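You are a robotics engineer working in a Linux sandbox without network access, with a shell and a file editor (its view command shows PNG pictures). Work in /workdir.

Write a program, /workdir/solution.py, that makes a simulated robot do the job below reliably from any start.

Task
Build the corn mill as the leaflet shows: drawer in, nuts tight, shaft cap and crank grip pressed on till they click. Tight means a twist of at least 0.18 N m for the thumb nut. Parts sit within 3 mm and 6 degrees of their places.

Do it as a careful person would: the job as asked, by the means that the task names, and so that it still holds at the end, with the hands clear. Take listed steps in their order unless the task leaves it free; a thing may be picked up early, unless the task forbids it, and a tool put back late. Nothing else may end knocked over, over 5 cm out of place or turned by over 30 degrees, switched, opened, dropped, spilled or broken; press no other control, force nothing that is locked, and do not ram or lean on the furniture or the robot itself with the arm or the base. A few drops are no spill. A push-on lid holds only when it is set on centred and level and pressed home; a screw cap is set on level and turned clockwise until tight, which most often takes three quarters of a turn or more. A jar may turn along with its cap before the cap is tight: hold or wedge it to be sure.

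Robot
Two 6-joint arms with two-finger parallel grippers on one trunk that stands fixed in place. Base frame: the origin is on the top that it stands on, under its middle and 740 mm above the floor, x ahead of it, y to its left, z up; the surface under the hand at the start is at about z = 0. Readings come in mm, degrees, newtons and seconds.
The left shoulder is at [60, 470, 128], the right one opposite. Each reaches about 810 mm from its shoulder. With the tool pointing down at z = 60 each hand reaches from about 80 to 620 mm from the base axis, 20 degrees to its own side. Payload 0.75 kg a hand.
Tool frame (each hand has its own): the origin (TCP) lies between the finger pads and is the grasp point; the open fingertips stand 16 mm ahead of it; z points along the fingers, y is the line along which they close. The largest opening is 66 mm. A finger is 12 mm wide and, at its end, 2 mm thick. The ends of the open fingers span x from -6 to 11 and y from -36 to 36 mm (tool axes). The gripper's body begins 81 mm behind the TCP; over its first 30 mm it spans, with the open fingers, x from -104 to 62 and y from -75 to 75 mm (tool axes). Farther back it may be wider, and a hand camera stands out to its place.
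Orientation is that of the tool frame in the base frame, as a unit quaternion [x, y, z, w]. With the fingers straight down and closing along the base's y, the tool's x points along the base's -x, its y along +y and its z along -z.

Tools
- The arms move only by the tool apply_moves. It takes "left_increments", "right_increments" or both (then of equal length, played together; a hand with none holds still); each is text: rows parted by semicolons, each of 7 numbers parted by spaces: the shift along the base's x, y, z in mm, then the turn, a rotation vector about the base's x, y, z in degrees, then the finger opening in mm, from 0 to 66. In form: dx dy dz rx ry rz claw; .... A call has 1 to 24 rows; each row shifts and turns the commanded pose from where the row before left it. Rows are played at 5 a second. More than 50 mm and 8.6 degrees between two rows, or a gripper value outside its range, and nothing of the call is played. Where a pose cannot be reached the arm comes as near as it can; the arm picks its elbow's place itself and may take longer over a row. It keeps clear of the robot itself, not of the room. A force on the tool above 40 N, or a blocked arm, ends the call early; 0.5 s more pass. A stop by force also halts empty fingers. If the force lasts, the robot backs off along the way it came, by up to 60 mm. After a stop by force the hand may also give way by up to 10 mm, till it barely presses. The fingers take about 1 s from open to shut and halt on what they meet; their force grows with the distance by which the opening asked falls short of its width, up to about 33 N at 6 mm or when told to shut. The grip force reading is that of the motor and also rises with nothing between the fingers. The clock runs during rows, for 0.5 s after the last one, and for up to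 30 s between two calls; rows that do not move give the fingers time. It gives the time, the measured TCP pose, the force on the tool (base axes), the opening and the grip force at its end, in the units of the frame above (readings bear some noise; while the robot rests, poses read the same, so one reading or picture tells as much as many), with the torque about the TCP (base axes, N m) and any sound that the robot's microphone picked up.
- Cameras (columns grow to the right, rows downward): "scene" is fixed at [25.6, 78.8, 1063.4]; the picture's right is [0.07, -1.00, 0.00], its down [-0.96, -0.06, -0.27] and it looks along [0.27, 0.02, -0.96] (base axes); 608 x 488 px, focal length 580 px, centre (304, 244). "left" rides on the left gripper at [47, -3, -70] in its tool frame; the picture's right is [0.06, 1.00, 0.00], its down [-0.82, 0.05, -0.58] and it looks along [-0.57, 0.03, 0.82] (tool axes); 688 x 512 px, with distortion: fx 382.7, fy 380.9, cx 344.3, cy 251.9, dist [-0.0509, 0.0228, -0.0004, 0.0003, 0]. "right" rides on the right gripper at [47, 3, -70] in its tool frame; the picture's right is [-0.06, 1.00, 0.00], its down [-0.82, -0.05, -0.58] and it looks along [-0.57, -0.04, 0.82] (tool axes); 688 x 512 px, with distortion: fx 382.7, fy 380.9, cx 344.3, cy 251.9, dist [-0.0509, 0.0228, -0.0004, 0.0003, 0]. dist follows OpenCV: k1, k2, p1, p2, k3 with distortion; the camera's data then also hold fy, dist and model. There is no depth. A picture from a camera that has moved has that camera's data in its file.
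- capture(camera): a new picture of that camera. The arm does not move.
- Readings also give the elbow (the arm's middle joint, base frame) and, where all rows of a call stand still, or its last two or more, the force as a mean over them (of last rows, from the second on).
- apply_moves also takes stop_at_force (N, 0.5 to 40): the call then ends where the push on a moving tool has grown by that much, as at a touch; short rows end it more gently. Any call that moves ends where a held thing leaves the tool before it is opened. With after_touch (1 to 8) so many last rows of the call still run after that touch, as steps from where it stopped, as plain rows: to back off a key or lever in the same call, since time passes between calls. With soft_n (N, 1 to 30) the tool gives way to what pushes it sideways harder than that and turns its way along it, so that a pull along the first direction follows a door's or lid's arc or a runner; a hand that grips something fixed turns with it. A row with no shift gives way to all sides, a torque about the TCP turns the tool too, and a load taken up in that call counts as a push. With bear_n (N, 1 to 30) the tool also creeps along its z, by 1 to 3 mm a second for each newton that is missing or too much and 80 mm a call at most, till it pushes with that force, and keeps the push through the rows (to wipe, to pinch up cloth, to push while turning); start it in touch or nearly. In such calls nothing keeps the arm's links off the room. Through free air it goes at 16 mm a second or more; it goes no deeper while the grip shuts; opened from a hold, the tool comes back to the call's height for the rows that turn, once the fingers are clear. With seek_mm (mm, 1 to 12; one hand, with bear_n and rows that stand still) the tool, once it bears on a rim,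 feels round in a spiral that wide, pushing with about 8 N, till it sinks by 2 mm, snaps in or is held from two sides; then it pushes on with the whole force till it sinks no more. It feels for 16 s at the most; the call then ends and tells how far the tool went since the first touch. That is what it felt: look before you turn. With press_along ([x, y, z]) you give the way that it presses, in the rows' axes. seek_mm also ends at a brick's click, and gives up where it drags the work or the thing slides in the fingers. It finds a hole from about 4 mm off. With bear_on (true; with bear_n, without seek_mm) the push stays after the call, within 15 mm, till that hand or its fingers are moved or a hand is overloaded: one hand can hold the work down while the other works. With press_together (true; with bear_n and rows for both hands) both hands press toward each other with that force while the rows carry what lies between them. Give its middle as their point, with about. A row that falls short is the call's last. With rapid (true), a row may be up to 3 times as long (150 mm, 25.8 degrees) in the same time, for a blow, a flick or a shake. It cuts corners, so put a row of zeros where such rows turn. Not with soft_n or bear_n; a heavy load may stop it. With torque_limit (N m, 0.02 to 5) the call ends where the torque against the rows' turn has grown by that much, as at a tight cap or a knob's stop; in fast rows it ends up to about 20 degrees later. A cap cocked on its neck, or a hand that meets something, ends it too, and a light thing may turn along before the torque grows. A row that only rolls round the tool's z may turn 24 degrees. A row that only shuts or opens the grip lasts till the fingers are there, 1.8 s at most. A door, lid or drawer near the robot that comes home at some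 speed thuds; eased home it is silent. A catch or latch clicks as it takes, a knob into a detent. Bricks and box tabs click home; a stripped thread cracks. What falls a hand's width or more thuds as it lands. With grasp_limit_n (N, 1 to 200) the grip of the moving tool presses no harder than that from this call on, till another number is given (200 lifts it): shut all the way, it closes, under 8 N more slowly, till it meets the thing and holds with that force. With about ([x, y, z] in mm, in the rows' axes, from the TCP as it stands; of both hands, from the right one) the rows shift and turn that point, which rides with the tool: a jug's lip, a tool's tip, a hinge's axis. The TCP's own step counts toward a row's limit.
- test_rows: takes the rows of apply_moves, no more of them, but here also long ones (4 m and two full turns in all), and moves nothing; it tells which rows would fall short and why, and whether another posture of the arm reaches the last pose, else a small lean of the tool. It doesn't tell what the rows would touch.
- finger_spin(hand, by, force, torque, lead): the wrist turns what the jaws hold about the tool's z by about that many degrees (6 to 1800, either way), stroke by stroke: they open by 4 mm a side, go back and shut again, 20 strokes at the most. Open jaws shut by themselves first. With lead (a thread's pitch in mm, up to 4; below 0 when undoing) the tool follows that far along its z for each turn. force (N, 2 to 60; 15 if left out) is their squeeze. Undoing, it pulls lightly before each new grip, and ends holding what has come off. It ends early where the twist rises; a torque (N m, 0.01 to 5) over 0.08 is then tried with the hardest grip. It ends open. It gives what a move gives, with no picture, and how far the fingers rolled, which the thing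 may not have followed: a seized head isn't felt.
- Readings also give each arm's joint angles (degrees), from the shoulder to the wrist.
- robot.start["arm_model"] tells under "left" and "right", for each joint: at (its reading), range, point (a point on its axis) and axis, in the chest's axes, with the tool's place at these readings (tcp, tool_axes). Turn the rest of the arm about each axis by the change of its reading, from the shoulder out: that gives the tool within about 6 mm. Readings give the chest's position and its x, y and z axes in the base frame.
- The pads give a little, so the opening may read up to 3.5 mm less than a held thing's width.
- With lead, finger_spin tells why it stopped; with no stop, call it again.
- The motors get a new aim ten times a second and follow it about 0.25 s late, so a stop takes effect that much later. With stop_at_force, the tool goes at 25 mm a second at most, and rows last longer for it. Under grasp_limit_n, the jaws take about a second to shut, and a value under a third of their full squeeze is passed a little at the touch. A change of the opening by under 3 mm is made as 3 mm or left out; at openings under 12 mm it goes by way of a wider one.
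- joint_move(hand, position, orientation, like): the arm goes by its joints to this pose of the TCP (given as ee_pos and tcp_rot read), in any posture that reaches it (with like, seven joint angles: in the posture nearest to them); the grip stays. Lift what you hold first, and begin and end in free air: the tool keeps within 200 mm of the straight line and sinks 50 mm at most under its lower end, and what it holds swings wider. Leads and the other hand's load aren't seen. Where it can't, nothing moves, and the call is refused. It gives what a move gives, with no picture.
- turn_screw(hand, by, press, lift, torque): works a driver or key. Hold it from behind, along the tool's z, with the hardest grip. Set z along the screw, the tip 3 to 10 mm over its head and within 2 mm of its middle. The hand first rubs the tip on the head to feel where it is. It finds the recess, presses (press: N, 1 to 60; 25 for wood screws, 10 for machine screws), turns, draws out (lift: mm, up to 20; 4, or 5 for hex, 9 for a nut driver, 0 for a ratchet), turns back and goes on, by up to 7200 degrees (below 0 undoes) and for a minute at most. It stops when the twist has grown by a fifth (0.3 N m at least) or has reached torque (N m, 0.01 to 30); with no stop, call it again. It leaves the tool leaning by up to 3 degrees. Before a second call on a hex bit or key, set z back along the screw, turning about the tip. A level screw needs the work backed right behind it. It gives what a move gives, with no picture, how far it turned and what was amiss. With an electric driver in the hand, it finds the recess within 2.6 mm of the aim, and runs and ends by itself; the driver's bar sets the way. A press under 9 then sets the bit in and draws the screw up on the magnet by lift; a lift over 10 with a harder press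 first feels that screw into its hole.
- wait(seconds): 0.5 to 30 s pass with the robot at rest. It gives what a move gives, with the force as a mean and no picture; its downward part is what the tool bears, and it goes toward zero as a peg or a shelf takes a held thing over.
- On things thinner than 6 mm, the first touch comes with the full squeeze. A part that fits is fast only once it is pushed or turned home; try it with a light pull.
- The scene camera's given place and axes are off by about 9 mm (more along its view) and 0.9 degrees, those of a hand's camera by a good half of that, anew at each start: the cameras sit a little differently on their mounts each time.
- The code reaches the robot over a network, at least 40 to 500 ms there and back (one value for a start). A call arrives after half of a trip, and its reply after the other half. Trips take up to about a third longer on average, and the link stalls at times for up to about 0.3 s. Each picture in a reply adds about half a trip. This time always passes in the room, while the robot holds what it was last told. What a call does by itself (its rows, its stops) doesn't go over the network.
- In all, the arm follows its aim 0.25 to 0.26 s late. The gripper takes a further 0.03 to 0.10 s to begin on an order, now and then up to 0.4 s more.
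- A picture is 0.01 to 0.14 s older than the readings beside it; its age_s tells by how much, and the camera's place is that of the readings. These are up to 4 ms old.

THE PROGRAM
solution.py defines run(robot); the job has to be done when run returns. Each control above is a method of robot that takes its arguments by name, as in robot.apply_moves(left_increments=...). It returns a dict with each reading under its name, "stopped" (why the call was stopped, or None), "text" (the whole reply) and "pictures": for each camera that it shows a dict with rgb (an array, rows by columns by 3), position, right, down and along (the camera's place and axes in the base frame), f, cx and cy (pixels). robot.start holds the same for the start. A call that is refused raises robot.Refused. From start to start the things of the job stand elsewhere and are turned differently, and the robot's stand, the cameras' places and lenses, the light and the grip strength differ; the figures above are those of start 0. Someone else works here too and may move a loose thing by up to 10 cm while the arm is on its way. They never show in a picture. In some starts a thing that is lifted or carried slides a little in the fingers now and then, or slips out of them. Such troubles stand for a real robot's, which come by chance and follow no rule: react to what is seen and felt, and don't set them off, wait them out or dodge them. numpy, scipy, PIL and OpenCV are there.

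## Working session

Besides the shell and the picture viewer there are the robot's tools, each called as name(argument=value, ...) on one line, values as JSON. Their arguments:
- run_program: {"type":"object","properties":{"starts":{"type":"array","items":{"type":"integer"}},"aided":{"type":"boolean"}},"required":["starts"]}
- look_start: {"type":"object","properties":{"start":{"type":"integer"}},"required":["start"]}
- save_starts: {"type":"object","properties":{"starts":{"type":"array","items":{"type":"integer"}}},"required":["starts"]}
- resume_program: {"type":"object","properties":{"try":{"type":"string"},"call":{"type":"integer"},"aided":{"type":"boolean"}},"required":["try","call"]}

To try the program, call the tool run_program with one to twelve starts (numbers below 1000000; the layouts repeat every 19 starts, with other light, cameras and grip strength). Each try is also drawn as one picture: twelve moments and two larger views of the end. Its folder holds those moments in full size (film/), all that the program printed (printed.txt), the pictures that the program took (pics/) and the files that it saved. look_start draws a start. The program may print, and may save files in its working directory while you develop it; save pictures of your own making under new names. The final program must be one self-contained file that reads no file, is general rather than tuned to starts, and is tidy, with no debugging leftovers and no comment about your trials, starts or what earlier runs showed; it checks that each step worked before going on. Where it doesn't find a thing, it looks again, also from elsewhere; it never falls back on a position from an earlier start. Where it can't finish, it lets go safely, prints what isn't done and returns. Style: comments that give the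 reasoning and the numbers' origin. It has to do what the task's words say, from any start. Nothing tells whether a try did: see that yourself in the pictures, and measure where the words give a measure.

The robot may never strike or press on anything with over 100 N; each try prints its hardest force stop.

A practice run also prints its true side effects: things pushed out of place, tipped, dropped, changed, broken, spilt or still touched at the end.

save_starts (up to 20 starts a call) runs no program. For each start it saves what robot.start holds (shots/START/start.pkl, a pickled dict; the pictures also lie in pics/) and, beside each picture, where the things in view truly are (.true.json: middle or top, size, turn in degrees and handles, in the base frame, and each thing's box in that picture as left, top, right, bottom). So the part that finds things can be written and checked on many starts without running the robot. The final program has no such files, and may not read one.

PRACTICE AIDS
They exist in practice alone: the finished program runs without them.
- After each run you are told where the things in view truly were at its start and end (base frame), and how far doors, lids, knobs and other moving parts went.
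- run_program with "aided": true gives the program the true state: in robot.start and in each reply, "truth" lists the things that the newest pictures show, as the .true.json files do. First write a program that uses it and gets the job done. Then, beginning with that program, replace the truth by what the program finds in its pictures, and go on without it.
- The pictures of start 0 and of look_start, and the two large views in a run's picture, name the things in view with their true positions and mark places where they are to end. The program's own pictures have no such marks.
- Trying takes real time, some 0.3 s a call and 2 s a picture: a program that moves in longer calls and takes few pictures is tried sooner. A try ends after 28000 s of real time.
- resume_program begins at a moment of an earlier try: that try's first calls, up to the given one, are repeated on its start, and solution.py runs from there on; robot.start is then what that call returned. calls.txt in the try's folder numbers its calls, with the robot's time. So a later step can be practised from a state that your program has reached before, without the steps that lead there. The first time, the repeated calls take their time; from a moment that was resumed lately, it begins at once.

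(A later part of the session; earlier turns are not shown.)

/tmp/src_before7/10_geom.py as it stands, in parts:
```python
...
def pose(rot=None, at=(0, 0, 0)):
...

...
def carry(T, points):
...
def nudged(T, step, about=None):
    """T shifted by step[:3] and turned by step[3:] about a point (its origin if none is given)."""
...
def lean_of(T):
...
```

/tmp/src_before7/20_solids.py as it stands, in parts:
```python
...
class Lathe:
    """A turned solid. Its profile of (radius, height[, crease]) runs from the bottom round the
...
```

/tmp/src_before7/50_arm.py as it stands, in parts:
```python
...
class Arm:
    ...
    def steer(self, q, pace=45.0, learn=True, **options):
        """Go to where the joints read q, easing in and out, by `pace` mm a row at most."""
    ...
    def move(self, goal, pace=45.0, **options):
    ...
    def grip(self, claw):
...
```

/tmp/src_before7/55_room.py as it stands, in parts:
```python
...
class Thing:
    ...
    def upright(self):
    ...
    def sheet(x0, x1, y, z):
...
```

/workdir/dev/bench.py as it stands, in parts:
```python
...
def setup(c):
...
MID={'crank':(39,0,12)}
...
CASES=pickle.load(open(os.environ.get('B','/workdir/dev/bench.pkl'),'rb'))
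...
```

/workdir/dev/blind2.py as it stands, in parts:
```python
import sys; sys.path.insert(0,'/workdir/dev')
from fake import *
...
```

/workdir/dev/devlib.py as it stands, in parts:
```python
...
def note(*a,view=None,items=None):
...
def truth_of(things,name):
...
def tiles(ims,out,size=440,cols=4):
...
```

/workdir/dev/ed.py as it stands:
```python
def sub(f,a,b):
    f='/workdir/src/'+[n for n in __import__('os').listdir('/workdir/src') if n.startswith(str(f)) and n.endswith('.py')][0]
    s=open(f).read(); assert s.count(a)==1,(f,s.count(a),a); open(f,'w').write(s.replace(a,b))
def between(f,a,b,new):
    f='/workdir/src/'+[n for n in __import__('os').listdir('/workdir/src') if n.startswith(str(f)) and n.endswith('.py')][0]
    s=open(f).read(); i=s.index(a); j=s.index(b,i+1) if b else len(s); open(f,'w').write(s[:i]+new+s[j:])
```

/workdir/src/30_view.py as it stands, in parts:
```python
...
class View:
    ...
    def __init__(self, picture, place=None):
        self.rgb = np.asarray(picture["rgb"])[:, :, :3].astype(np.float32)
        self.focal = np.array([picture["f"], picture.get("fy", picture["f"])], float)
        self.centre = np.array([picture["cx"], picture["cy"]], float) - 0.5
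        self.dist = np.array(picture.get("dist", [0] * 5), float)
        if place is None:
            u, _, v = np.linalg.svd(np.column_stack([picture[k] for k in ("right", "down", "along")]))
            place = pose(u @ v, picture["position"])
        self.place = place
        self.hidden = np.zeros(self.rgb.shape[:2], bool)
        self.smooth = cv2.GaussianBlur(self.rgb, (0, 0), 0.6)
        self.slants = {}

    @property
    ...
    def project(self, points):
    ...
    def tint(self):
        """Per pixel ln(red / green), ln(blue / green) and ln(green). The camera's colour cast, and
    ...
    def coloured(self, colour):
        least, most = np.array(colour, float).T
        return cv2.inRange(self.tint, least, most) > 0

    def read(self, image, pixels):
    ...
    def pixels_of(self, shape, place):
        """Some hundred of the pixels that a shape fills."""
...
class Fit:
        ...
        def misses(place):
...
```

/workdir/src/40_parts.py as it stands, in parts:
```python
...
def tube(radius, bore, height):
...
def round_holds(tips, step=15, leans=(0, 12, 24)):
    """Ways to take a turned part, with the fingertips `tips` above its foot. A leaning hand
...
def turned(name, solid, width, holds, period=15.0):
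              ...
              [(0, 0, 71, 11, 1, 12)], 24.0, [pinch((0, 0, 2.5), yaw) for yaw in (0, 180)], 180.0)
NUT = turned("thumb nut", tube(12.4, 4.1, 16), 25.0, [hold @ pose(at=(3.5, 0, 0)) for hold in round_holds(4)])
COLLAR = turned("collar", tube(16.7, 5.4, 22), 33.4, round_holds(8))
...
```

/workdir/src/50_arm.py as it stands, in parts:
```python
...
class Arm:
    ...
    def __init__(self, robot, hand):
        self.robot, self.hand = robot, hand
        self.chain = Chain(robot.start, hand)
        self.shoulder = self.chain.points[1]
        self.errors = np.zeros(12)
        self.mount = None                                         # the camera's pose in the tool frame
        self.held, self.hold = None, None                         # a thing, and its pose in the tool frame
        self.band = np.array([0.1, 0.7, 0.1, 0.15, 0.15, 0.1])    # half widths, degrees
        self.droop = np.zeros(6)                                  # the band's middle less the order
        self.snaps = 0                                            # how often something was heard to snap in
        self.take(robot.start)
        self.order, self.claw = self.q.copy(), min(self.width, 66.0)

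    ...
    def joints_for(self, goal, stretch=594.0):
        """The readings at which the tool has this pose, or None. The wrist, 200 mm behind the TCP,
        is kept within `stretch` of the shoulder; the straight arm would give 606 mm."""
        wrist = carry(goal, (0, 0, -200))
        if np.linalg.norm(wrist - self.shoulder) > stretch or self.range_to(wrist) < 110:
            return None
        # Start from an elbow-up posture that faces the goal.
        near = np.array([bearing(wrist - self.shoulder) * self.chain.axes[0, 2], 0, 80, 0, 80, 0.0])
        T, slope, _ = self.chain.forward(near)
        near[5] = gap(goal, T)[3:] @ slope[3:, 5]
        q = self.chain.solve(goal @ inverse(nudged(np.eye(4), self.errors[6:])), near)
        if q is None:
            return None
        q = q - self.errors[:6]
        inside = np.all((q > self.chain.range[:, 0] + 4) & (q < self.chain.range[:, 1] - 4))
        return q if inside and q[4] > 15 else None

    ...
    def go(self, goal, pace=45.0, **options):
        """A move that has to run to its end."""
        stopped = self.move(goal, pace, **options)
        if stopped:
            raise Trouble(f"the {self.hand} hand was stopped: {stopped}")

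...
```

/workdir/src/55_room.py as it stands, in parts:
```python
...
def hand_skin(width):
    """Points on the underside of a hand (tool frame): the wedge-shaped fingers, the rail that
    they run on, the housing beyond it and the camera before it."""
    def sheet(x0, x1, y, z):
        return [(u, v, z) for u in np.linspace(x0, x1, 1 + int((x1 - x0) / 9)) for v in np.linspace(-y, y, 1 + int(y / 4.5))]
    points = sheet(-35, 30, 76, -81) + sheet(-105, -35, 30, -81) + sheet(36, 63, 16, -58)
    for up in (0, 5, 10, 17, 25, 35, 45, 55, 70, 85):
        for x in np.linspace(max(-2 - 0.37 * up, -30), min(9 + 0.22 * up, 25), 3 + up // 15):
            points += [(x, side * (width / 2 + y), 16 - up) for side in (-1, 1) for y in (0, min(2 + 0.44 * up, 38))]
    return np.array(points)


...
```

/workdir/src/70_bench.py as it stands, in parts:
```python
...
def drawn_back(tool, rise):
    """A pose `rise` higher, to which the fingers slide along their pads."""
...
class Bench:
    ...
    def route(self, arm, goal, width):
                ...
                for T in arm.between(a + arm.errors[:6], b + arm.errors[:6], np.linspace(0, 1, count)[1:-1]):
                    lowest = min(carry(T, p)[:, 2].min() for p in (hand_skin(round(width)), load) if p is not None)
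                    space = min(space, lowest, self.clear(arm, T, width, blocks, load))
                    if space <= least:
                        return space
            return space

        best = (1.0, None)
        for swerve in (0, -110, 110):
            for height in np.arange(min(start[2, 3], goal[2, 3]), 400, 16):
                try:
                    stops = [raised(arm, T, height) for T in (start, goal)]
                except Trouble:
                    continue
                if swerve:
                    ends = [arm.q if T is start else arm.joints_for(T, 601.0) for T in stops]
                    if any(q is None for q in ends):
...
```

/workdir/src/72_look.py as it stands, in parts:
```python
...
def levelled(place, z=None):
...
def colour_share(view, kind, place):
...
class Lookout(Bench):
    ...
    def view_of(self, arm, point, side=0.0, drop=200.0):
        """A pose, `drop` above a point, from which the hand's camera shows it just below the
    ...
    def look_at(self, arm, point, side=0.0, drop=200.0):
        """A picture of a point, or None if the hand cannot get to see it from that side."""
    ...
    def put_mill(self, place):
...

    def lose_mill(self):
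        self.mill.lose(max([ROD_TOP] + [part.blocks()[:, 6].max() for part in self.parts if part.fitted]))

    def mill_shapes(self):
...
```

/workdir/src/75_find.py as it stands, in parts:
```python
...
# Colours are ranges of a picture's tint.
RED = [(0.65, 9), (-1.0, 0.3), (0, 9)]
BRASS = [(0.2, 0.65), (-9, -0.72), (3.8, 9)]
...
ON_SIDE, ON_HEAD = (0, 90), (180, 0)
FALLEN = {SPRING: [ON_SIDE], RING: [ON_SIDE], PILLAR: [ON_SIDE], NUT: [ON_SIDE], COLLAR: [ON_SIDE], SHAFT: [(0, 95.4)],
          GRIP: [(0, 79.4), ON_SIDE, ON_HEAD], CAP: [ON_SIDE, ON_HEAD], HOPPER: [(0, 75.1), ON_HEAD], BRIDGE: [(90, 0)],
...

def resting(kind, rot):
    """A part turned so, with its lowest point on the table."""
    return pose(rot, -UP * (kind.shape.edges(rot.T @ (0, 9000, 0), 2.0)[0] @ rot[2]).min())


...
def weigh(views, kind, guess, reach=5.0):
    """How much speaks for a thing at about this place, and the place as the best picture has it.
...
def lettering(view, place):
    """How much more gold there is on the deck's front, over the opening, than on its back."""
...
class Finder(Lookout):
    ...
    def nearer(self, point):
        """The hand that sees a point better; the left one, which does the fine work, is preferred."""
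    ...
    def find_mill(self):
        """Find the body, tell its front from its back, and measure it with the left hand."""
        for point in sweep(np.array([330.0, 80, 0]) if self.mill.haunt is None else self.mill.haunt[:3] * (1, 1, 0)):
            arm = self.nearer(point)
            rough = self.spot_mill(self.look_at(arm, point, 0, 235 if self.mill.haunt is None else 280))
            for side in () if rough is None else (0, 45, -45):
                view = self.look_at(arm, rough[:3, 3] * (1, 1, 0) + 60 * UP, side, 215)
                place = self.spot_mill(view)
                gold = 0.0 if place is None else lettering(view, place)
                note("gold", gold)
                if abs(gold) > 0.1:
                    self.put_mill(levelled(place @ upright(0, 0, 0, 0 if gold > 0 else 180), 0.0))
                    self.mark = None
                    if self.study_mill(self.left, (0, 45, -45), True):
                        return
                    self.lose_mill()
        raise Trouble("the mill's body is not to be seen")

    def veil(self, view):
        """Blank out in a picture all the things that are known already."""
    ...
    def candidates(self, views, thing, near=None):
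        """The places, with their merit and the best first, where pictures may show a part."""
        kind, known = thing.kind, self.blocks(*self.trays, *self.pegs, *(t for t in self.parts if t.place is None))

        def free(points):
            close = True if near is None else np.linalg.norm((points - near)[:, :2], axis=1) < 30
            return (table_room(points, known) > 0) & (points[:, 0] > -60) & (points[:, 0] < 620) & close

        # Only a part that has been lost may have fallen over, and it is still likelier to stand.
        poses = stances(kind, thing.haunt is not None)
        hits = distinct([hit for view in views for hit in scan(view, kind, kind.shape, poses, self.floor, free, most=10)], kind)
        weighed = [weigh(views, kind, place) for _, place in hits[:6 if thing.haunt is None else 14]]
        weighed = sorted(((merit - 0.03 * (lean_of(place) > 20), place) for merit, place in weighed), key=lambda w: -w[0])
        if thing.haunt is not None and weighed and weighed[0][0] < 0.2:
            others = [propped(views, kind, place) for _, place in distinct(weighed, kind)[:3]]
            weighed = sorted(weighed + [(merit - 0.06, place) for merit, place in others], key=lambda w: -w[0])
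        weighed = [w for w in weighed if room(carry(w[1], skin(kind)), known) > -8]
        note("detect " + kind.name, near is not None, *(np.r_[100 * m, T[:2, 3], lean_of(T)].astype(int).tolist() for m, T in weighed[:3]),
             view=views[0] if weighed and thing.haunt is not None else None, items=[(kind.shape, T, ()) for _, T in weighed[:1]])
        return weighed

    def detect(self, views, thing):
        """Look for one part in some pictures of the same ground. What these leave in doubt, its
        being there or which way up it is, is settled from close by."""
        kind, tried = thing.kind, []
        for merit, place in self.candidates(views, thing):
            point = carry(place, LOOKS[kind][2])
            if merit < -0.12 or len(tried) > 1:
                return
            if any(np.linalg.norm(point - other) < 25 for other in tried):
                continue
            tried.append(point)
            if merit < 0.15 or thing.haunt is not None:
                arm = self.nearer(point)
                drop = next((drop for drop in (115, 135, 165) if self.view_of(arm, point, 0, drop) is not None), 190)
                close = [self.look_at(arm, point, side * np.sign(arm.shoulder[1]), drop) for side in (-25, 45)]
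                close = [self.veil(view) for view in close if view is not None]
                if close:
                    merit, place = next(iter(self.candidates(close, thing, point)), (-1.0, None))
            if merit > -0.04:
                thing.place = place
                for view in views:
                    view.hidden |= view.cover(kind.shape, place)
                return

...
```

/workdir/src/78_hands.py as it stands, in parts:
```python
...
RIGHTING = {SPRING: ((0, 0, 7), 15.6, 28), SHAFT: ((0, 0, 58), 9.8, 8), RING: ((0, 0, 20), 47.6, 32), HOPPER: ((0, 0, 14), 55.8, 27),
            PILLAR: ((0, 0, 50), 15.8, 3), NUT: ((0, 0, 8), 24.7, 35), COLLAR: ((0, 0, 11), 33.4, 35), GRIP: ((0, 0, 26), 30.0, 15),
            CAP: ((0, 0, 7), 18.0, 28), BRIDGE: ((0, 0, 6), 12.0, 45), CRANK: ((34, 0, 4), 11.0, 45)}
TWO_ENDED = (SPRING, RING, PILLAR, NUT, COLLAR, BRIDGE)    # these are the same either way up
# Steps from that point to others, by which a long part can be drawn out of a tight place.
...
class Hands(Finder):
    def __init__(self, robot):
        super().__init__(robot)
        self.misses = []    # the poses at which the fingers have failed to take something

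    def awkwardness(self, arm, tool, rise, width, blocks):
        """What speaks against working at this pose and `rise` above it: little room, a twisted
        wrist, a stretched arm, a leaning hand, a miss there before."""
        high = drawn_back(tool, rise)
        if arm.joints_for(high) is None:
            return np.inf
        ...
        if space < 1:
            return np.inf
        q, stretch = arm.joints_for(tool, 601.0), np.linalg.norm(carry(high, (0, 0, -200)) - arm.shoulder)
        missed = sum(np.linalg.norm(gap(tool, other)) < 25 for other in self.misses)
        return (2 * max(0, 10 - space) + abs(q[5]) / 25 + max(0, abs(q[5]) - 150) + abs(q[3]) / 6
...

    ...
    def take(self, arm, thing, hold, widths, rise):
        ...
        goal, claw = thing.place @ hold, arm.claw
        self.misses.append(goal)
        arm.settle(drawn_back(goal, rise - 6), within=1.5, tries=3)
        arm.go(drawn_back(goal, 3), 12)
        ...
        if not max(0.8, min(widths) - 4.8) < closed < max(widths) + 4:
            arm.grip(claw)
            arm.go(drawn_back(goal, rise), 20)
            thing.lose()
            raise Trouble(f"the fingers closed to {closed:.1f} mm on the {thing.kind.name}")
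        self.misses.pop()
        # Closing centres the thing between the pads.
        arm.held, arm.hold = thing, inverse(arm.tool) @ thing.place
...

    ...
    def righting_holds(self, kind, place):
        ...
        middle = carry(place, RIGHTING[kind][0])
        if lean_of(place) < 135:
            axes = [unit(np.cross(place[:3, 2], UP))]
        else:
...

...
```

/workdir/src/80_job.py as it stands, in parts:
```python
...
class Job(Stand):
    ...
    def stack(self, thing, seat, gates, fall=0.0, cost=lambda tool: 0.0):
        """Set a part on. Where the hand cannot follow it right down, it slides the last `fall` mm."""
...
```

```bash
cd /workdir; cp -r src /tmp/src_before8; cat > /tmp/e.py <<'E'
import sys; sys.path.insert(0,'/workdir/dev')
from ed import *
sub(40,'''NUT = turned("thumb nut", tube(12.4, 4.1, 16), 25.0, [hold @ pose(at=(3.5, 0, 0)) for hold in round_holds(4)])''',
'''NUT = turned("thumb nut", Lathe([(4.2, 0, 0.7), (7.7, 0, 0.7), (7.7, 4.4, -1), (12.4, 4.4, 0.5), (12.4, 16, 0.5), (4.2, 16, 0.7), (4.2, 0, -1)]),
             25.0, [hold @ pose(at=(3.5, 0, 0)) for hold in round_holds(4)])''')
between(75,'FALLEN = {','\n\n\ndef resting','''FALLEN = {SPRING: [ON_SIDE], RING: [ON_SIDE], PILLAR: [ON_SIDE], COLLAR: [ON_SIDE], SHAFT: [(0, 95.4)],
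          NUT: [ON_SIDE, ON_HEAD], GRIP: [(0, 79.4), ON_SIDE, (0, 140.2), ON_HEAD], CAP: [ON_SIDE, (0, 136.5), ON_HEAD],
          HOPPER: [(0, 75.1), ON_HEAD], BRIDGE: [(90, 0)], CRANK: [(180, -5.2), (90, 2.9), (-90, 2.9)], DRAWER: []}''')
sub(78,'NUT: ((0, 0, 8), 24.7, 35)','NUT: ((0, 0, 10), 24.7, 22)')
sub(78,'TWO_ENDED = (SPRING, RING, PILLAR, NUT, COLLAR, BRIDGE)','TWO_ENDED = (SPRING, RING, PILLAR, COLLAR, BRIDGE)')
sub(78,'if lean_of(place) < 135:','if lean_of(place) < 160:')
# hand
sub(55,'''    """Points on the underside of a hand (tool frame): the wedge-shaped fingers, the rail that
    they run on, the housing beyond it and the camera before it."""''','''    """Points on the underside of a hand (tool frame): the wedge-shaped fingers, the rail that
    they run on, the housing beyond it and the camera before it; and, since it may lean, on its sides."""''')
sub(55,'''    for up in (0, 5, 10, 17''','''    for z in (-98, -115, -135):
        points += sheet(-105, -105, 30, z) + sheet(63, 63, 16, z + 22) + [(x, y, z) for x in (-80, -55) for y in (-30, 30)]
    points += [(x, y, -105) for x in (-35, -13, 8, 30) for y in (-76, 76)]
    for up in (0, 5, 10, 17''')
# arm
sub(50,'''        self.snaps = 0 ''','''        self.misses = []                                          # poses at which it bumped, or failed to grip
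        self.snaps = 0 ''')
sub(50,'''        """A move that has to run to its end."""
        stopped = self.move(goal, pace, **options)
        if stopped:
''','''        """A move that has to run to its end. If it does not, the hand backs off the way it came."""
        before, stopped = self.q, self.move(goal, pace, **options)
        if stopped:
            self.misses.append(goal)
            self.steer(self.q + (before - self.q) * min(1.0, 15 / (np.abs(before - self.q).max() + 0.1)), 12, learn=False)
''')
sub(50,'''        return q if inside and q[4] > 15 else None''','''        return q if inside and q[4] > 15 and q[0] > -80 else None    # it does not go behind its shoulder''')
sub(78,'''    def __init__(self, robot):
        super().__init__(robot)
        self.misses = []    # the poses at which the fingers have failed to take something

''','')
sub(78,'for other in self.misses','for other in arm.misses')
sub(78,'        self.misses.append(goal)\n','')
sub(78,'''            arm.grip(claw)
            arm.go(drawn_back(goal, rise), 20)''','''            arm.misses.append(goal)
            arm.grip(claw)
            arm.go(drawn_back(goal, rise), 20)''')
sub(78,'        self.misses.pop()\n','')
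sub(70,'for swerve in (0, -110, 110):','for swerve in (0, -110, 110, 220):')
# front and back
sub(72,'''    def lose_mill(self):
''','''    def lose_mill(self):
        self.mill.rest = self.mill.place
''')
sub(75,'''                gold = 0.0 if place is None else lettering(view, place)
                note("gold", gold)
                if abs(gold) > 0.1:
                    self.put_mill(levelled(place @ upright(0, 0, 0, 0 if gold > 0 else 180), 0.0))''','''                if place is None:
                    continue
                # Parts on the deck hide the lettering; but by then the body can only have been nudged.
                covered = any(part.fitted and part.kind is not DRAWER for part in self.parts)
                front = place[:3, 0] @ self.mill.rest[:3, 0] if covered else lettering(view, place)
                note("gold", front)
                if abs(front) > 0.1:
                    self.put_mill(levelled(place @ upright(0, 0, 0, 0 if front > 0 else 180), 0.0))''')
sub(75,'''(points[:, 0] > -60) & (points[:, 0] < 620) & close''','''(np.abs(points[:, 0] - 290) < 330) & (np.abs(points[:, 1]) < 680) & close''')
E
python3 /tmp/e.py; cd dev; python3 mkbench.py /workdir/dev/bench28.pkl 028
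```

```text
/workdir/runs/028_start49 28
/workdir/runs/028_start50 47
/workdir/runs/028_start51 71
/workdir/runs/028_start52 93
/workdir/runs/028_start53 121
/workdir/runs/028_start54 131
```

```bash
cd /workdir/dev; cat > /tmp/t3.py <<'E'
import sys,os; sys.path.insert(0,'/workdir/dev'); os.environ['B']='/workdir/dev/bench28.pkl'
from bench import *
for k,c in enumerate(CASES):
    if c['name']=='crank' and c['run'].endswith('51') and c['found'] and c['truth']:
        job,thing,views,near=setup(c)
        T=truth_of(c['truth'],'crank')[0]
        for v in views:
            m,T2=weigh([v],CRANK,T,12)
            px=v.pixels_of(CRANK.shape,T2)
            if not len(px): continue
            t=np.stack([v.read(v.tint[...,k],px) for k in range(3)],1)
            print(k,c['n'],c['close'],round(m,2),np.percentile(t,[10,30,50,70,90],axis=0).T.round(2).tolist(),round(colour_share(v,CRANK,T2),2))
E
python3 /tmp/t3.py; OMP_NUM_THREADS=1 B=/workdir/dev/bench28.pkl python3 bench.py -v "thumb nut" "crank grip" spring | cut -c1-150
```

```text
63 1208 False 0.11 [[0.4, 0.52, 0.63, 0.72, 0.93], [-0.49, -0.18, -0.15, -0.13, -0.11], [3.6, 4.44, 4.59, 4.83, 5.09]] 0.46
63 1208 False -0.09 [[0.07, 0.17, 0.74, 1.11, 1.17], [-0.71, -0.27, -0.2, -0.1, 0.03], [3.26, 3.5, 3.95, 4.22, 4.38]] 0.5
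64 1216 True -0.23 [[0.17, 0.22, 0.32, 0.44, 1.0], [-0.64, -0.14, -0.11, -0.1, -0.1], [3.13, 4.65, 5.08, 5.32, 5.41]] 0.22
64 1216 True -0.14 [[0.08, 0.22, 0.62, 1.08, 1.17], [-0.73, -0.28, -0.21, -0.18, 0.0], [3.24, 3.54, 3.59, 3.91, 4.3]] 0.48
65 1221 False 0.35 [[0.82, 1.01, 1.07, 1.11, 1.19], [-0.55, -0.35, -0.27, -0.25, -0.23], [3.64, 4.17, 4.3, 4.34, 4.41]] 0.93
65 1221 False 0.31 [[0.67, 0.86, 0.95, 1.04, 1.13], [-0.42, -0.26, -0.22, -0.21, -0.18], [3.97, 4.28, 4.38, 4.46, 4.56]] 0.91
66 1229 True -0.27 [[0.14, 0.23, 0.33, 0.43, 1.06], [-0.56, -0.14, -0.12, -0.1, -0.1], [3.21, 4.73, 5.07, 5.28, 5.41]] 0.21
66 1229 True -0.07 [[0.09, 0.22, 0.97, 1.1, 1.14], [-0.67, -0.29, -0.23, -0.2, -0.01], [3.31, 3.54, 3.72, 4.0, 4.35]] 0.54
67 1240 False 0.31 [[0.66, 0.74, 0.81, 0.91, 1.13], [-0.78, -0.4, -0.22, -0.18, -0.17], [3.32, 4.0, 4.48, 4.6, 4.7]] 0.89
67 1240 False 0.06 [[0.84, 1.03, 1.07, 1.1, 1.12], [-0.78, -0.64, -0.32, -0.24, -0.23], [3.41, 3.6, 4.25, 4.28, 4.32]] 0.97
68 1246 True -0.24 [[0.17, 0.24, 0.31, 0.46, 1.01], [-0.67, -0.15, -0.11, -0.11, -0.1], [3.18, 4.6, 5.11, 5.3, 5.4]] 0.21
68 1246 True -0.14 [[0.09, 0.21, 0.61, 1.07, 1.15], [-0.69, -0.27, -0.22, -0.19, 0.0], [3.25, 3.53, 3.61, 3.94, 4.32]] 0.49
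69 1260 False 0.3 [[0.97, 1.08, 1.12, 1.14, 1.19], [-0.63, -0.37, -0.24, -0.22, -0.2], [3.46, 3.85, 4.16, 4.24, 4.3]] 0.98
70 1268 True -0.24 [[0.15, 0.24, 0.33, 0.46, 0.93], [-0.52, -0.14, -0.12, -0.1, -0.1], [3.35, 4.75, 5.03, 5.26, 5.41]] 0.19
70 1268 True -0.13 [[0.09, 0.21, 0.35, 1.1, 1.17], [-0.72, -0.28, -0.21, -0.19, -0.0], [3.28, 3.51, 3.58, 3.9, 4.28]] 0.49
2 49 192 spring 0 T 20:d6/1 20:d3/0 -1:d130/90 tilt [0, 0]
3 49 197 spring 1 T 18:d3/0 14:d2/3 8:d2/90 tilt [0, 0]
20 49 1362 crank grip 0 T 1:d4/2 -2:d3/0 -7:d270/-61 tilt [140, 140]
21 49 1369 crank grip 1 T -33:d263/-61 -35:d229/-50 -38:d263/-61 tilt [140, 140]
22 49 1374 crank grip 0 T 3:d14/0 -0:d5/0 -0:d14/7 tilt [140, 140]
23 49 1382 crank grip 1 T 1:d4/1 -8:d2/0 -23:d5/-140 tilt [140, 140]
24 49 1386 crank grip 0 T 5:d4/0 2:d3/-2 -11:d6/-134 tilt [140, 140]
25 49 1394 crank grip 1 T 6:d4/1 5:d4/1 1:d3/0 tilt [140, 140]
26 49 1399 crank grip 0 T 0:d14/-1 -1:d8/0 -1:d13/0 tilt [140, 140]
27 49 1407 crank grip 1 T -0:d4/1 -2:d2/0 -21:d5/-140 tilt [140, 140]
28 50 169 spring 0 T 34:d6/0 13:d6/90 9:d5/90 tilt [0, 0]
29 50 173 spring 1 T 36:d6/0 16:d6/90 11:d9/90 tilt [0, 0]
47 51 190 spring 0 T 26:d6/-0 13:d1/-0 9:d2/-0 tilt [90, 90]
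48 51 194 spring 1 T 16:d1/-0 15:d1/-0 14:d0/-4 tilt [90, 90]
49 51 223 spring 0 - 43:d999/0 31:d999/0 27:d999/0 tilt []
50 51 227 spring 1 - 24:d999/0 22:d999/0 20:d999/0 tilt []
51 51 246 spring 0 T 46:d1/0 23:d1/90 17:d2/90 tilt [180, 180]
52 51 251 spring 1 T 30:d3/0 15:d2/90 13:d2/90 tilt [180, 180]
61 51 798 thumb nut 0 T 38:d3/0 14:d5/0 -4:d5/90 tilt [0, 0]
62 51 802 thumb nut 1 T 24:d3/0 11:d5/0 -7:d6/90 tilt [0, 0]
71 52 192 spring 0 T 31:d5/0 25:d5/90 25:d4/90 tilt [0, 0]
72 52 200 spring 1 T 9:d5/4 7:d5/0 7:d5/90 tilt [0, 0]
87 52 771 thumb nut 0 T 38:d4/0 32:d6/0 12:d7/90 tilt [90, 180]
88 52 777 thumb nut 1 T 7:d6/0 4:d4/0 2:d6/2 tilt [90, 180]
89 52 783 thumb nut 0 T 38:d5/0 37:d2/0 20:d8/90 tilt [90, 180]
90 52 789 thumb nut 1 T 2:d6/2 -0:d5/2 -1:d4/0 tilt [90, 180]
91 52 795 thumb nut 0 T 8:d5/0 7:d4/0 5:d8/90 tilt [90, 180]
92 52 800 thumb nut 1 T 5:d6/0 3:d6/2 0:d5/0 tilt [90, 180]
95 53 228 spring 0 T 3:d8/-0 0:d8/-0 -1:d155/-0 tilt [90, 90]
96 53 236 spring 1 T 25:d8/-0 10:d4/-0 7:d11/-0 tilt [90, 90]
97 53 267 spring 0 T 18:d8/-3 15:d6/-0 9:d7/-0 tilt [90, 90]
98 53 273 spring 1 T 3:d7/-1 2:d4/-0 1:d6/-3 tilt [90, 90]
99 53 308 spring 0 - 31:d999/0 6:d999/0 -1:d999/0 tilt []
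100 53 314 spring 1 - 25:d999/0 22:d999/0 19:d999/0 tilt []
113 53 1036 thumb nut 0 T 35:d3/0 20:d6/90 18:d5/0 tilt [180, 0]
114 53 1042 thumb nut 1 T 30:d5/0 14:d6/0 1:d12/90 tilt [180, 0]
117 53 1413 crank grip 0 T 33:d5/-1 -0:d13/60 -8:d13/60 tilt [80, 80]
118 53 1417 crank grip 1 T 31:d6/10 -18:d10/60 -19:d12/60 tilt [80, 80]
119 53 1448 crank grip 0 T 26:d5/0 -12:d390/79 -14:d6/79 tilt [0, 0]
120 53 1452 crank grip 1 T 31:d5/0 -17:d5/90 -23:d7/140 tilt [0, 0]
123 54 245 spring 0 T 43:d5/0 33:d6/90 33:d6/90 tilt [0, 0]
124 54 249 spring 1 T 22:d6/90 18:d5/0 15:d6/90 tilt [0, 0]
125 54 255 spring 0 T 47:d6/0 23:d5/90 14:d7/90 tilt [0, 0]
126 54 259 spring 1 T 21:d5/3 18:d5/0 11:d7/90 tilt [0, 0]
127 54 304 spring 0 T 22:d6/-0 7:d178/-0 5:d176/-0 tilt [90, 90]
128 54 309 spring 1 T 22:d7/-0 9:d7/-0 -2:d10/-0 tilt [90, 90]
129 54 335 spring 0 - 34:d999/0 22:d999/0 18:d999/0 tilt []
130 54 339 spring 1 - 22:d999/0 18:d999/0 15:d999/0 tilt []
crank grip 0 true [0, 0, 1, 4, 25, 32] n6 missed 0 false [-14, -13, -12, -6] err [5. 5. 8.]
crank grip 1 true [0, 0, 6, 31, 31] n5 missed 1 false [-33, -33] err [4. 5. 6.]
spring 0 true [3, 17, 19, 21, 26, 30, 33, 42, 46, 46] n10 missed 0 false [6, 30, 33, 43] err [6. 8. 8.]
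spring 1 true [3, 8, 15, 17, 17, 20, 22, 25, 29, 35] n10 missed 0 false [-32, 21, 24, 24] err [7. 7. 8.]
thumb nut 0 true [8, 34, 37, 37, 38] n5 missed 0 false [] err [4. 5. 5.]
thumb nut 1 true [1, 5, 7, 24, 30] n5 missed 0 false [] err [6. 6. 6.]
time 3.8842019041379294
```

```bash
cd /workdir; cat > /tmp/e.py <<'E'
import sys; sys.path.insert(0,'/workdir/dev')
from ed import *
sub(30,'''        least, most = np.array(colour, float).T
        return cv2.inRange(self.tint, least, most) > 0''','''        return np.any([cv2.inRange(self.tint, *ranges.T.copy()) for ranges in np.array(colour, float).reshape(-1, 3, 2)], axis=0)''')
sub(75,'''RED = [(0.65, 9), (-1.0, 0.3), (0, 9)]''','''RED = [[(0.65, 9), (-1.0, 0.3), (0, 9)], [(0.18, 0.65), (-0.19, 0.1), (4.4, 9)]]    # or pink with glare''')
sub(75,'''            if merit < 0.15 or thing.haunt is not None:
                arm = self.nearer(point)
                drop = next((drop for drop in (115, 135, 165) if self.view_of(arm, point, 0, drop) is not None), 190)
                close = [self.look_at(arm, point, side * np.sign(arm.shoulder[1]), drop) for side in (-25, 45)]
                close = [self.veil(view) for view in close if view is not None]
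                if close:
                    merit, place = next(iter(self.candidates(close, thing, point)), (-1.0, None))
            if merit > -0.04:
''','''            close = []
            if merit < 0.15 or thing.haunt is not None:
                arm = self.nearer(point)
                drop = next((drop for drop in (115, 135, 165) if self.view_of(arm, point, 0, drop) is not None), 190)
                close = [self.look_at(arm, point, side * np.sign(arm.shoulder[1]), drop) for side in (-25, 45)]
                close = [self.veil(view) for view in close if view is not None]
            if close:
                merit, place = next(iter(self.candidates(close + views, thing, point)), (-1.0, None))
            if merit > (-0.03 if close else 0.15):
''')
sub(75,'''        """Look for one part in some pictures of the same ground. What these leave in doubt, its
        being there or which way up it is, is settled from close by."""''','''        """Look for one part in some pictures of the same ground. What these leave in doubt, its
        being there or which way up it is, is settled with two more from close by."""''')
sub(75,'merit - 0.03 * (lean_of(place) > 20)','merit - (0.06 if kind is SPRING else 0.02) * (lean_of(place) > 20)')
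E
python3 /tmp/e.py; cd dev; cat > pool.py <<'E'
"""close cases together with the far case before them"""
from bench import *
def judge2(c,kind,T):
    mid=carry(T,MID.get(kind.name,(0,0,kind.height/2))); best=(999,0,0)
    for t in c['truth']:
        tilt=t['tilt']; l=lean_of(T)
        if kind in TWO_ENDED: tilt,l=min(tilt,180-tilt),min(l,180-l)
        best=min(best,(np.linalg.norm(mid-t['centre']),l-tilt,tilt))
    return best
def two(k):
    c=CASES[k]; f=next((CASES[j] for j in range(k-1,max(k-4,-1),-1) if not CASES[j]['close'] and CASES[j]['run']==c['run'] and CASES[j]['name']==c['name'] and c['n']-CASES[j]['n']<22),None)
    if f is None or not c['found']: return None
    job,thing,views,near=setup(c)
    if job is None: return None
    far=setup(dict(f,state=c['state']))[2]; t0=time.time(); W=job.candidates(views+far,thing,near)
    c=dict(c,truth=c['truth']+f['truth'])
    return f"{k} {c['run'][-2:]} {c['n']} {c['name']} {'T' if c['truth'] else '-'} "+' '.join(f'{100*m:.0f}:d{j[0]:.0f}/{j[1]:.0f}'+('' if c['truth'] else f'L{lean_of(T):.0f}') for m,T in W[:3] for j in [judge2(c,thing.kind,T)])+f" tilt {[t['tilt'] for t in c['truth']][:2]} {time.time()-t0:.0f}s"
if __name__=='__main__':
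    ks=[k for k,c in enumerate(CASES) if c['close'] and (len(sys.argv)<2 or c['name'] in sys.argv[1:])]
    with mp.Pool(2) as p: print('\n'.join(sorted((r for r in p.map(two,ks,1) if r),key=lambda r:r.split()[3:5])))
E
OMP_NUM_THREADS=1 B=/workdir/dev/bench28.pkl python3 pool.py
```

```text
13 49 692 bridge T 44:d7/0 26:d7/0 -6:d9/90 tilt [0, 0] 4s
45 50 774 bridge T -21:d377/80 -24:d362/80 -25:d354/80 tilt [10, 10] 3s
60 51 689 bridge T 41:d2/0 8:d2/0 -5:d15/90 tilt [0, 0] 5s
5 49 274 burr shaft T 35:d5/0 -13:d11/0 -20:d64/95 tilt [0, 0] 3s
31 50 273 burr shaft T 14:d4/-1 14:d4/-0 -6:d6/-1 tilt [96, 96] 4s
33 50 314 burr shaft T 15:d5/0 5:d4/0 -9:d15/0 tilt [95, 95] 3s
35 50 353 burr shaft T 20:d4/0 -12:d12/0 -16:d20/0 tilt [0, 0] 2s
54 51 350 burr shaft T 39:d1/0 -23:d75/95 -28:d24/0 tilt [0, 0] 2s
74 52 256 burr shaft T 31:d2/0 -17:d76/95 -21:d95/95 tilt [0, 0] 4s
76 52 279 burr shaft T 31:d2/0 -18:d75/95 -23:d94/95 tilt [0, 0] 4s
102 53 394 burr shaft T 27:d6/0 4:d7/0 1:d7/0 tilt [0, 0] 1s
116 53 1273 collar - 35:d999/0L0 -12:d999/0L90 -15:d999/0L90 tilt [] 1s
15 49 1103 collar T 24:d5/0 -16:d10/90 -19:d13/90 tilt [0, 0] 2s
17 49 1184 crank T 24:d5/0 1:d7/175 -15:d28/0 tilt [0, 0] 10s
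64 51 1216 crank T 6:d2/0 1:d2/2 -16:d8/179 tilt [0, 0] 11s
66 51 1229 crank T 20:d3/0 13:d3/2 4:d6/177 tilt [0, 0] 10s
68 51 1246 crank T 12:d3/0 7:d3/1 -8:d5/175 tilt [0, 0] 10s
70 51 1268 crank T 10:d2/0 4:d2/1 -10:d11/90 tilt [0, 0] 9s
21 49 1369 crank grip T -21:d278/-50 -21:d232/-50 -22:d270/-50 tilt [140, 140] 4s
23 49 1382 crank grip T -2:d2/0 -5:d3/2 -18:d5/-140 tilt [140, 140] 3s
25 49 1394 crank grip T 5:d4/1 4:d3/0 2:d4/1 tilt [140, 140] 4s
27 49 1407 crank grip T -4:d2/0 -5:d3/1 -11:d5/-140 tilt [140, 140] 3s
118 53 1417 crank grip T 31:d6/10 -11:d13/60 -13:d13/60 tilt [80, 80] 3s
120 53 1452 crank grip T 29:d5/0 -17:d11/180 -19:d5/90 tilt [0, 0] 4s
1 49 103 drawer T 8:d7/0 8:d5/1 -13:d9/0 tilt [0, 0] 11s
94 53 128 drawer T 20:d6/0 12:d7/1 -15:d9/0 tilt [0, 0] 10s
122 54 164 drawer T 10:d5/1 -2:d7/0 -15:d8/0 tilt [0, 0] 10s
9 49 464 hopper T 35:d8/0 -26:d6/75 -26:d10/75 tilt [0, 0] 4s
39 50 497 hopper T 37:d8/0 -27:d7/75 -28:d8/75 tilt [0, 0] 4s
82 52 458 hopper T 39:d7/0 -26:d10/75 -28:d11/75 tilt [0, 0] 4s
108 53 592 hopper T 42:d9/0 -25:d9/75 -27:d9/75 tilt [0, 0] 4s
110 53 603 hopper T 31:d8/0 -16:d11/75 -20:d11/75 tilt [0, 0] 4s
11 49 546 pillar T 39:d4/0 -31:d15/0 -31:d32/90 tilt [0, 0] 1s
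41 50 627 pillar T 37:d6/0 -32:d46/90 -36:d43/90 tilt [0, 0] 1s
58 51 559 pillar T 35:d2/0 -29:d31/90 -29:d31/90 tilt [0, 0] 1s
84 52 547 pillar T 34:d2/0 -30:d31/90 -31:d31/90 tilt [0, 0] 1s
86 52 633 pillar T 36:d3/0 -30:d42/90 -32:d43/90 tilt [0, 0] 1s
112 53 685 pillar T 39:d6/0 -26:d31/90 -27:d31/90 tilt [0, 0] 1s
7 49 376 ring burr T 32:d5/0 -13:d9/90 -13:d5/90 tilt [0, 0] 2s
37 50 404 ring burr T 33:d8/0 -10:d10/90 -12:d11/90 tilt [0, 0] 2s
56 51 440 ring burr T 23:d1/0 -15:d4/90 -18:d8/90 tilt [0, 0] 2s
78 52 353 ring burr T 23:d1/0 -10:d8/90 -12:d6/90 tilt [0, 0] 3s
80 52 374 ring burr T 26:d3/0 -19:d8/90 -21:d5/90 tilt [0, 0] 3s
104 53 481 ring burr T 32:d7/-0 28:d7/-0 -1:d14/-0 tilt [90, 90] 2s
106 53 517 ring burr - 23:d999/0L0 19:d999/0L0 -17:d999/0L90 tilt [] 2s
19 49 1287 shaft cap T 50:d6/0 48:d8/180 22:d9/90 tilt [0, 0] 1s
50 51 227 spring - 33:d999/0L0 16:d999/0L90 16:d999/0L90 tilt [] 2s
100 53 314 spring - 27:d999/0L0 9:d999/0L90 9:d999/0L90 tilt [] 2s
130 54 339 spring - 25:d999/0L0 15:d999/0L90 10:d999/0L90 tilt [] 2s
3 49 197 spring T 24:d5/3 17:d1/0 7:d6/88 tilt [0, 0] 2s
29 50 173 spring T 35:d6/0 10:d6/90 8:d6/90 tilt [0, 0] 2s
48 51 194 spring T 13:d2/-0 12:d3/-86 11:d1/-0 tilt [90, 90] 2s
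52 51 251 spring T 37:d3/0 17:d2/90 17:d2/90 tilt [180, 180] 2s
72 52 200 spring T 18:d5/0 15:d4/5 12:d4/88 tilt [0, 0] 2s
96 53 236 spring T 4:d5/-4 3:d4/-0 3:d7/-80 tilt [90, 90] 2s
98 53 273 spring T 12:d5/-0 6:d6/-6 -8:d8/-90 tilt [90, 90] 2s
124 54 249 spring T 30:d5/0 22:d6/90 16:d6/90 tilt [0, 0] 2s
126 54 259 spring T 32:d5/0 11:d5/90 11:d5/90 tilt [0, 0] 2s
128 54 309 spring T 16:d7/-0 14:d7/-3 7:d7/-2 tilt [90, 90] 2s
62 51 802 thumb nut T 31:d3/0 14:d5/180 -5:d6/90 tilt [0, 0] 1s
88 52 777 thumb nut T 22:d4/0 20:d6/-180 -4:d6/-90 tilt [90, 180] 1s
90 52 789 thumb nut T 19:d4/0 17:d5/-2 16:d4/-180 tilt [90, 180] 2s
92 52 800 thumb nut T 8:d6/-180 5:d5/0 3:d5/-1 tilt [90, 180] 2s
114 53 1042 thumb nut T 33:d5/0 12:d6/-180 3:d12/-90 tilt [180, 0] 1s
```

```bash
cd /workdir; sed -n '76,234p' src/30_view.py
```

```text
        """The pixels within a shape's convex outline."""
        points = self.outline(shape, place, (), 8.0, False)[0]
        points = carry(place, points)
        points = points[unit(points - self.eye) @ self.place[:3, 2] > 0.55]
        mask = np.zeros(self.hidden.shape, np.uint8)
        if len(points) > 2:
            cv2.fillConvexPoly(mask, cv2.convexHull(np.rint(self.project(points)).astype(np.int32)), 1)
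        return mask > 0

    def pixels_of(self, shape, place):
        """Some hundred of the pixels that a shape fills."""
        v, u = np.nonzero(self.cover(shape, place) & ~self.hidden)
        pixels = np.c_[u, v][::1 + len(u) // 400]
        if not len(pixels):
            return pixels
        return pixels[shape.at(place).blocks(np.tile(self.eye, (len(pixels), 1)), self.rays(pixels))]

    def outline(self, shape, place, behind=(), spacing=5.0, framed=True):
        """The edges of a shape that this picture should show: points, directions and weights."""
        eye = carry(inverse(place), self.eye)
        points, runs, weights = shape.edges(eye, spacing * np.linalg.norm(eye) / self.focal[0])
        keep = (weights > 0) & (self.shows(self.project(carry(place, points))) | (not framed))
        points, runs, weights = points[keep], runs[keep], weights[keep]
        keep = ~shape.blocks(points, unit(eye - points))
        world = carry(place, points)
        for other in behind:
            keep &= ~other.blocks(world, unit(self.eye - world))
        return points[keep], runs[keep], weights[keep]

    def trace(self, points, runs):
        """Pixels of edge points, the edges' normals there, and how many pixels a mm of edge takes."""
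        pixels = self.project(points)
        along = (self.project(points + 0.1 * runs) - pixels) * 10
        return pixels, unit(along)[..., ::-1] * (1, -1), np.linalg.norm(along, axis=-1)

    def edges_near(self, pixels, normals, reach):
        """How far along each normal the best edge lies, and its contrast (0 where there is none)."""
        s = np.arange(-reach - 1.0, reach + 1.25, 0.5)
        line = pixels[:, None] + s[:, None] * normals[:, None]
        across = normals[:, None, ::-1] * (1, -1)
        colour = sum(cv2.remap(self.smooth, (line + k * across).astype(np.float32), None, cv2.INTER_LINEAR)
                     for k in (-1.5, 0, 1.5)) / 3
        change = np.linalg.norm(colour[:, 2:] - colour[:, :-2], axis=2)
        contrast = (change / (np.linalg.norm(colour[:, 1:-1], axis=2) + 40))[:, 1:-1]
        before, here, after = change[:, :-2], change[:, 1:-1], change[:, 2:]
        peaks = (here >= before) & (here > after) & self.shows(line[:, 2:-2], 1)
        merit = peaks * np.sqrt(contrast) * np.exp(-0.5 * (s[2:-2] / (0.6 * reach)) ** 2)
        k = np.arange(len(pixels)), merit.argmax(axis=1)
        fine = 0.25 * (before[k] - after[k]) / np.minimum(before[k] - 2 * here[k] + after[k], -1e-6)
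        return s[2:-2][k[1]] + np.clip(fine, -0.25, 0.25), contrast[k] * peaks[k]

    def agreement(self, points, runs, weights, blur=1.5, least=0.5):
        """How well edges lie on the picture's; `points` may hold many nearby trial places at once."""
        pixels, (nx, ny) = self.project(points), self.trace(points if points.ndim == 2 else points.mean(axis=0), runs)[1].T
        seen, slant = self.shows(pixels) * weights, self.read(self.slant(blur), pixels)
        match = slant[..., 0] * (nx * nx - ny * ny) + slant[..., 1] * 2 * nx * ny
        return (match * seen).sum(axis=-1) / np.maximum(seen.sum(axis=-1), least * weights.sum() + 1e-9)


class Fit:
    """A shape's pose as found in pictures, the share of its edges that were there, how many
    edge points that was, what they tell about the pose (an inverse covariance), and the share
    among the edges that run in the least well met direction."""

    def __init__(self, place, share=0.0, count=0, known=None, least=0.0):
        self.place, self.share, self.count, self.known, self.least = place, share, count, known, least


def fit(views, shape, guess, doubt, behind=(), reaches=(8, 5, 3, 2, 2), start=None, spacing=4.0, size_doubt=0.0):
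    """Move a shape till its edges lie on those of the pictures. doubt is how far the guess may be
    off: along x, y, z and about them, or a whole covariance."""
    doubt = np.asarray(doubt, float)
    prior = np.linalg.inv(doubt) if doubt.ndim == 2 else np.diag(doubt ** -2)
    result = Fit(guess if start is None else start)
    for reach in reaches:
        found = []
        for view in views:
            points, runs, weights = view.outline(shape, result.place, behind, spacing)
            if len(points) < 4:
                continue
            pixels, normals, size = view.trace(carry(result.place, points), runs @ result.place[:3, :3].T)
            # Close by, a shape is not true to a pixel; there misses are counted in half millimetres.
            zoom = np.clip(np.median(size) / 2, 1, 2.2)
            offset, contrast = view.edges_near(pixels, normals, round(reach * zoom))
            # An edge seen nearly end on has its points crowded together.
            weights = weights * np.minimum(size / (np.median(size) + 1e-9), 1)
            found.append((view, points, pixels + offset[:, None] * normals, normals / zoom, weights,
                          np.clip((contrast - 0.02) / 0.06, 0, 1)))
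        if not found:
            return Fit(result.place)
        normals, weights, clear = (np.concatenate([f[k] for f in found]) for k in (3, 4, 5))

        def misses(place):
            return np.concatenate([((v.project(carry(place, p)) - at) * n).sum(axis=1) for v, p, at, n, _, _ in found])

        place = result.place
        for _ in range(3):
            miss = misses(place)
            slope = np.column_stack([(misses(nudged(place, 0.02 * e)) - miss) / 0.02 for e in np.eye(6)])
            # Neighbouring edge points err alike, so each counts as good to 1.5 pixels only.
            trust = weights * clear / (1 + (miss / (0.3 * reach)) ** 2) ** 2 / 1.5 ** 2
            known, pull = slope.T @ (slope * trust[:, None]), slope.T @ (trust * miss)
            if len(views) == 1:
                # A thing that is a little smaller than its shape would seem farther away.
                farther = np.r_[(place[:3, 3] - views[0].eye) * size_doubt, 0, 0, 0]
                taken = np.outer(known @ farther, farther) / (1 + farther @ known @ farther)
                known, pull = known - taken @ known, pull - taken @ pull
            step = np.linalg.solve(known + prior, -pull - prior @ gap(place, guess))
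            place = nudged(place, step)
        met = weights * (clear > 0.3) * (np.abs(misses(place)) < 1.1)
        part, whole = (normals.T @ (normals * w[:, None]) for w in (met, weights + 1e-6))
        least = np.linalg.eigvals(np.linalg.solve(whole + 1e-6 * np.eye(2), part)).real.min()
        result = Fit(place, met.sum() / (weights.sum() + 1e-9), int(met.sum()), known, least)
    return result


def slide(view, shape, guess, reach, behind=(), yaws=(0,), blur=1.5):
    """The best place for a shape within `reach` mm across the line of sight, and its agreement."""
    sight = guess[:3, 3] - view.eye
    step = 1.3 * blur * np.linalg.norm(sight) / view.focal[0]
    a = unit(np.cross(sight, view.place[:3, 1]))
    grid = np.arange(-int(reach / step), int(reach / step) + 1) * step
    shifts = (grid[:, None, None] * a + grid[None, :, None] * unit(np.cross(sight, a))).reshape(-1, 3)
    best = (guess, -1.0)
    for yaw in yaws:
        place = nudged(guess, np.array([0, 0, 0, 0, 0, yaw], float))
        points, runs, weights = view.outline(shape, place, behind, 7.0)
        if len(points) < 6:
            continue
        score = view.agreement(carry(place, points) + shifts[:, None], runs @ place[:3, :3].T, weights, blur, 0.8)
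        k = (score * (1 - 0.12 * (shifts ** 2).sum(axis=1) / reach ** 2)).argmax()
        if score[k] > best[1]:
            best = (shifted(place, shifts[k]), float(score[k]))
    return best


def fingers(width):
    """The edges of the two fingers that a hand camera sees against the room (tool frame)."""
    lines = []
    for side in (-1, 1):
        def spot(x, y, z):
            return x, side * (y + width / 2), z
        lines += [Line([spot(8.8, -0.1, 16), spot(-1.1, -0.1, 16)], (1, 0, -1)),
                  Line([spot(-1.1, -0.1, 16), spot(-18.0, 4.64, -30.3)], (1, 0, -1)),
                  Line([spot(8.8, 1.9, 16), spot(16.1, 17.8, -20.3)], (1, 0, -1))]
    return Shape(lines)


def hide_fingers(view, tool, width):
    rim = np.array([(8.8, -0.1, 16), (8.8, 1.9, 16), (16.1, 17.8, -20.3), (22.4, 19, -40), (24, 50, -40)])
    back = np.array([(-28, 7.5, -58), (-18.0, 4.64, -30.3), (-1.1, -0.1, 16)])
    mask = np.zeros(view.hidden.shape, np.uint8)
    for side in (-1, 1):
        a, b = (view.project(carry(tool, (p + (0, width / 2, 0)) * (1, side, 1))) for p in (rim, back))
        corners = [(344 + side * 2000, a[-1, 1]), (344 + side * 2000, 2000), (b[0, 0], 2000)]
        cv2.fillPoly(mask, [np.rint(np.vstack([a, corners, b])).astype(np.int32)], 1)
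    view.hidden = cv2.dilate(mask, np.ones((7, 7), np.uint8)) > 0
```

```bash
cd /workdir/dev; cat > /tmp/t3.py <<'E'
import sys,os; sys.path.insert(0,'/workdir/dev')
from bench import *
it=[]
for k,c in enumerate(CASES):
    if c['name'] in('shaft cap','crank grip') and c['close'] and c['truth'] and c['truth'][0]['tilt']>20 and c['found']:
        job,thing,views,near=setup(c)
        if job is None: continue
        print(k,c['name'],c['truth'][0]['tilt'],end='; ')
        for v in views:
            px=v.project(np.array([c['truth'][0]['centre']],float))[0]
            if 50<px[0]<640 and 50<px[1]<460:
                im=(255*(v.rgb/255)**.6).astype('uint8')[int(px[1])-50:int(px[1])+50,int(px[0])-50:int(px[0])+50][::-1,::-1].copy(); it.append((c['name'],im))
it=[i for n,i in it if n=='shaft cap'][:18]+[i for n,i in it if n!='shaft cap'][:6]
tiles(it,'/tmp/a.png',260,6)
E
python3 /tmp/t3.py
```

```text
17 crank grip 80; 18 crank grip 80; 20 crank grip 80; 22 crank grip 80; 74 crank grip 80; 90 shaft cap 90; 138 shaft cap 90; 140 shaft cap 143; 142 shaft cap 90; 
```

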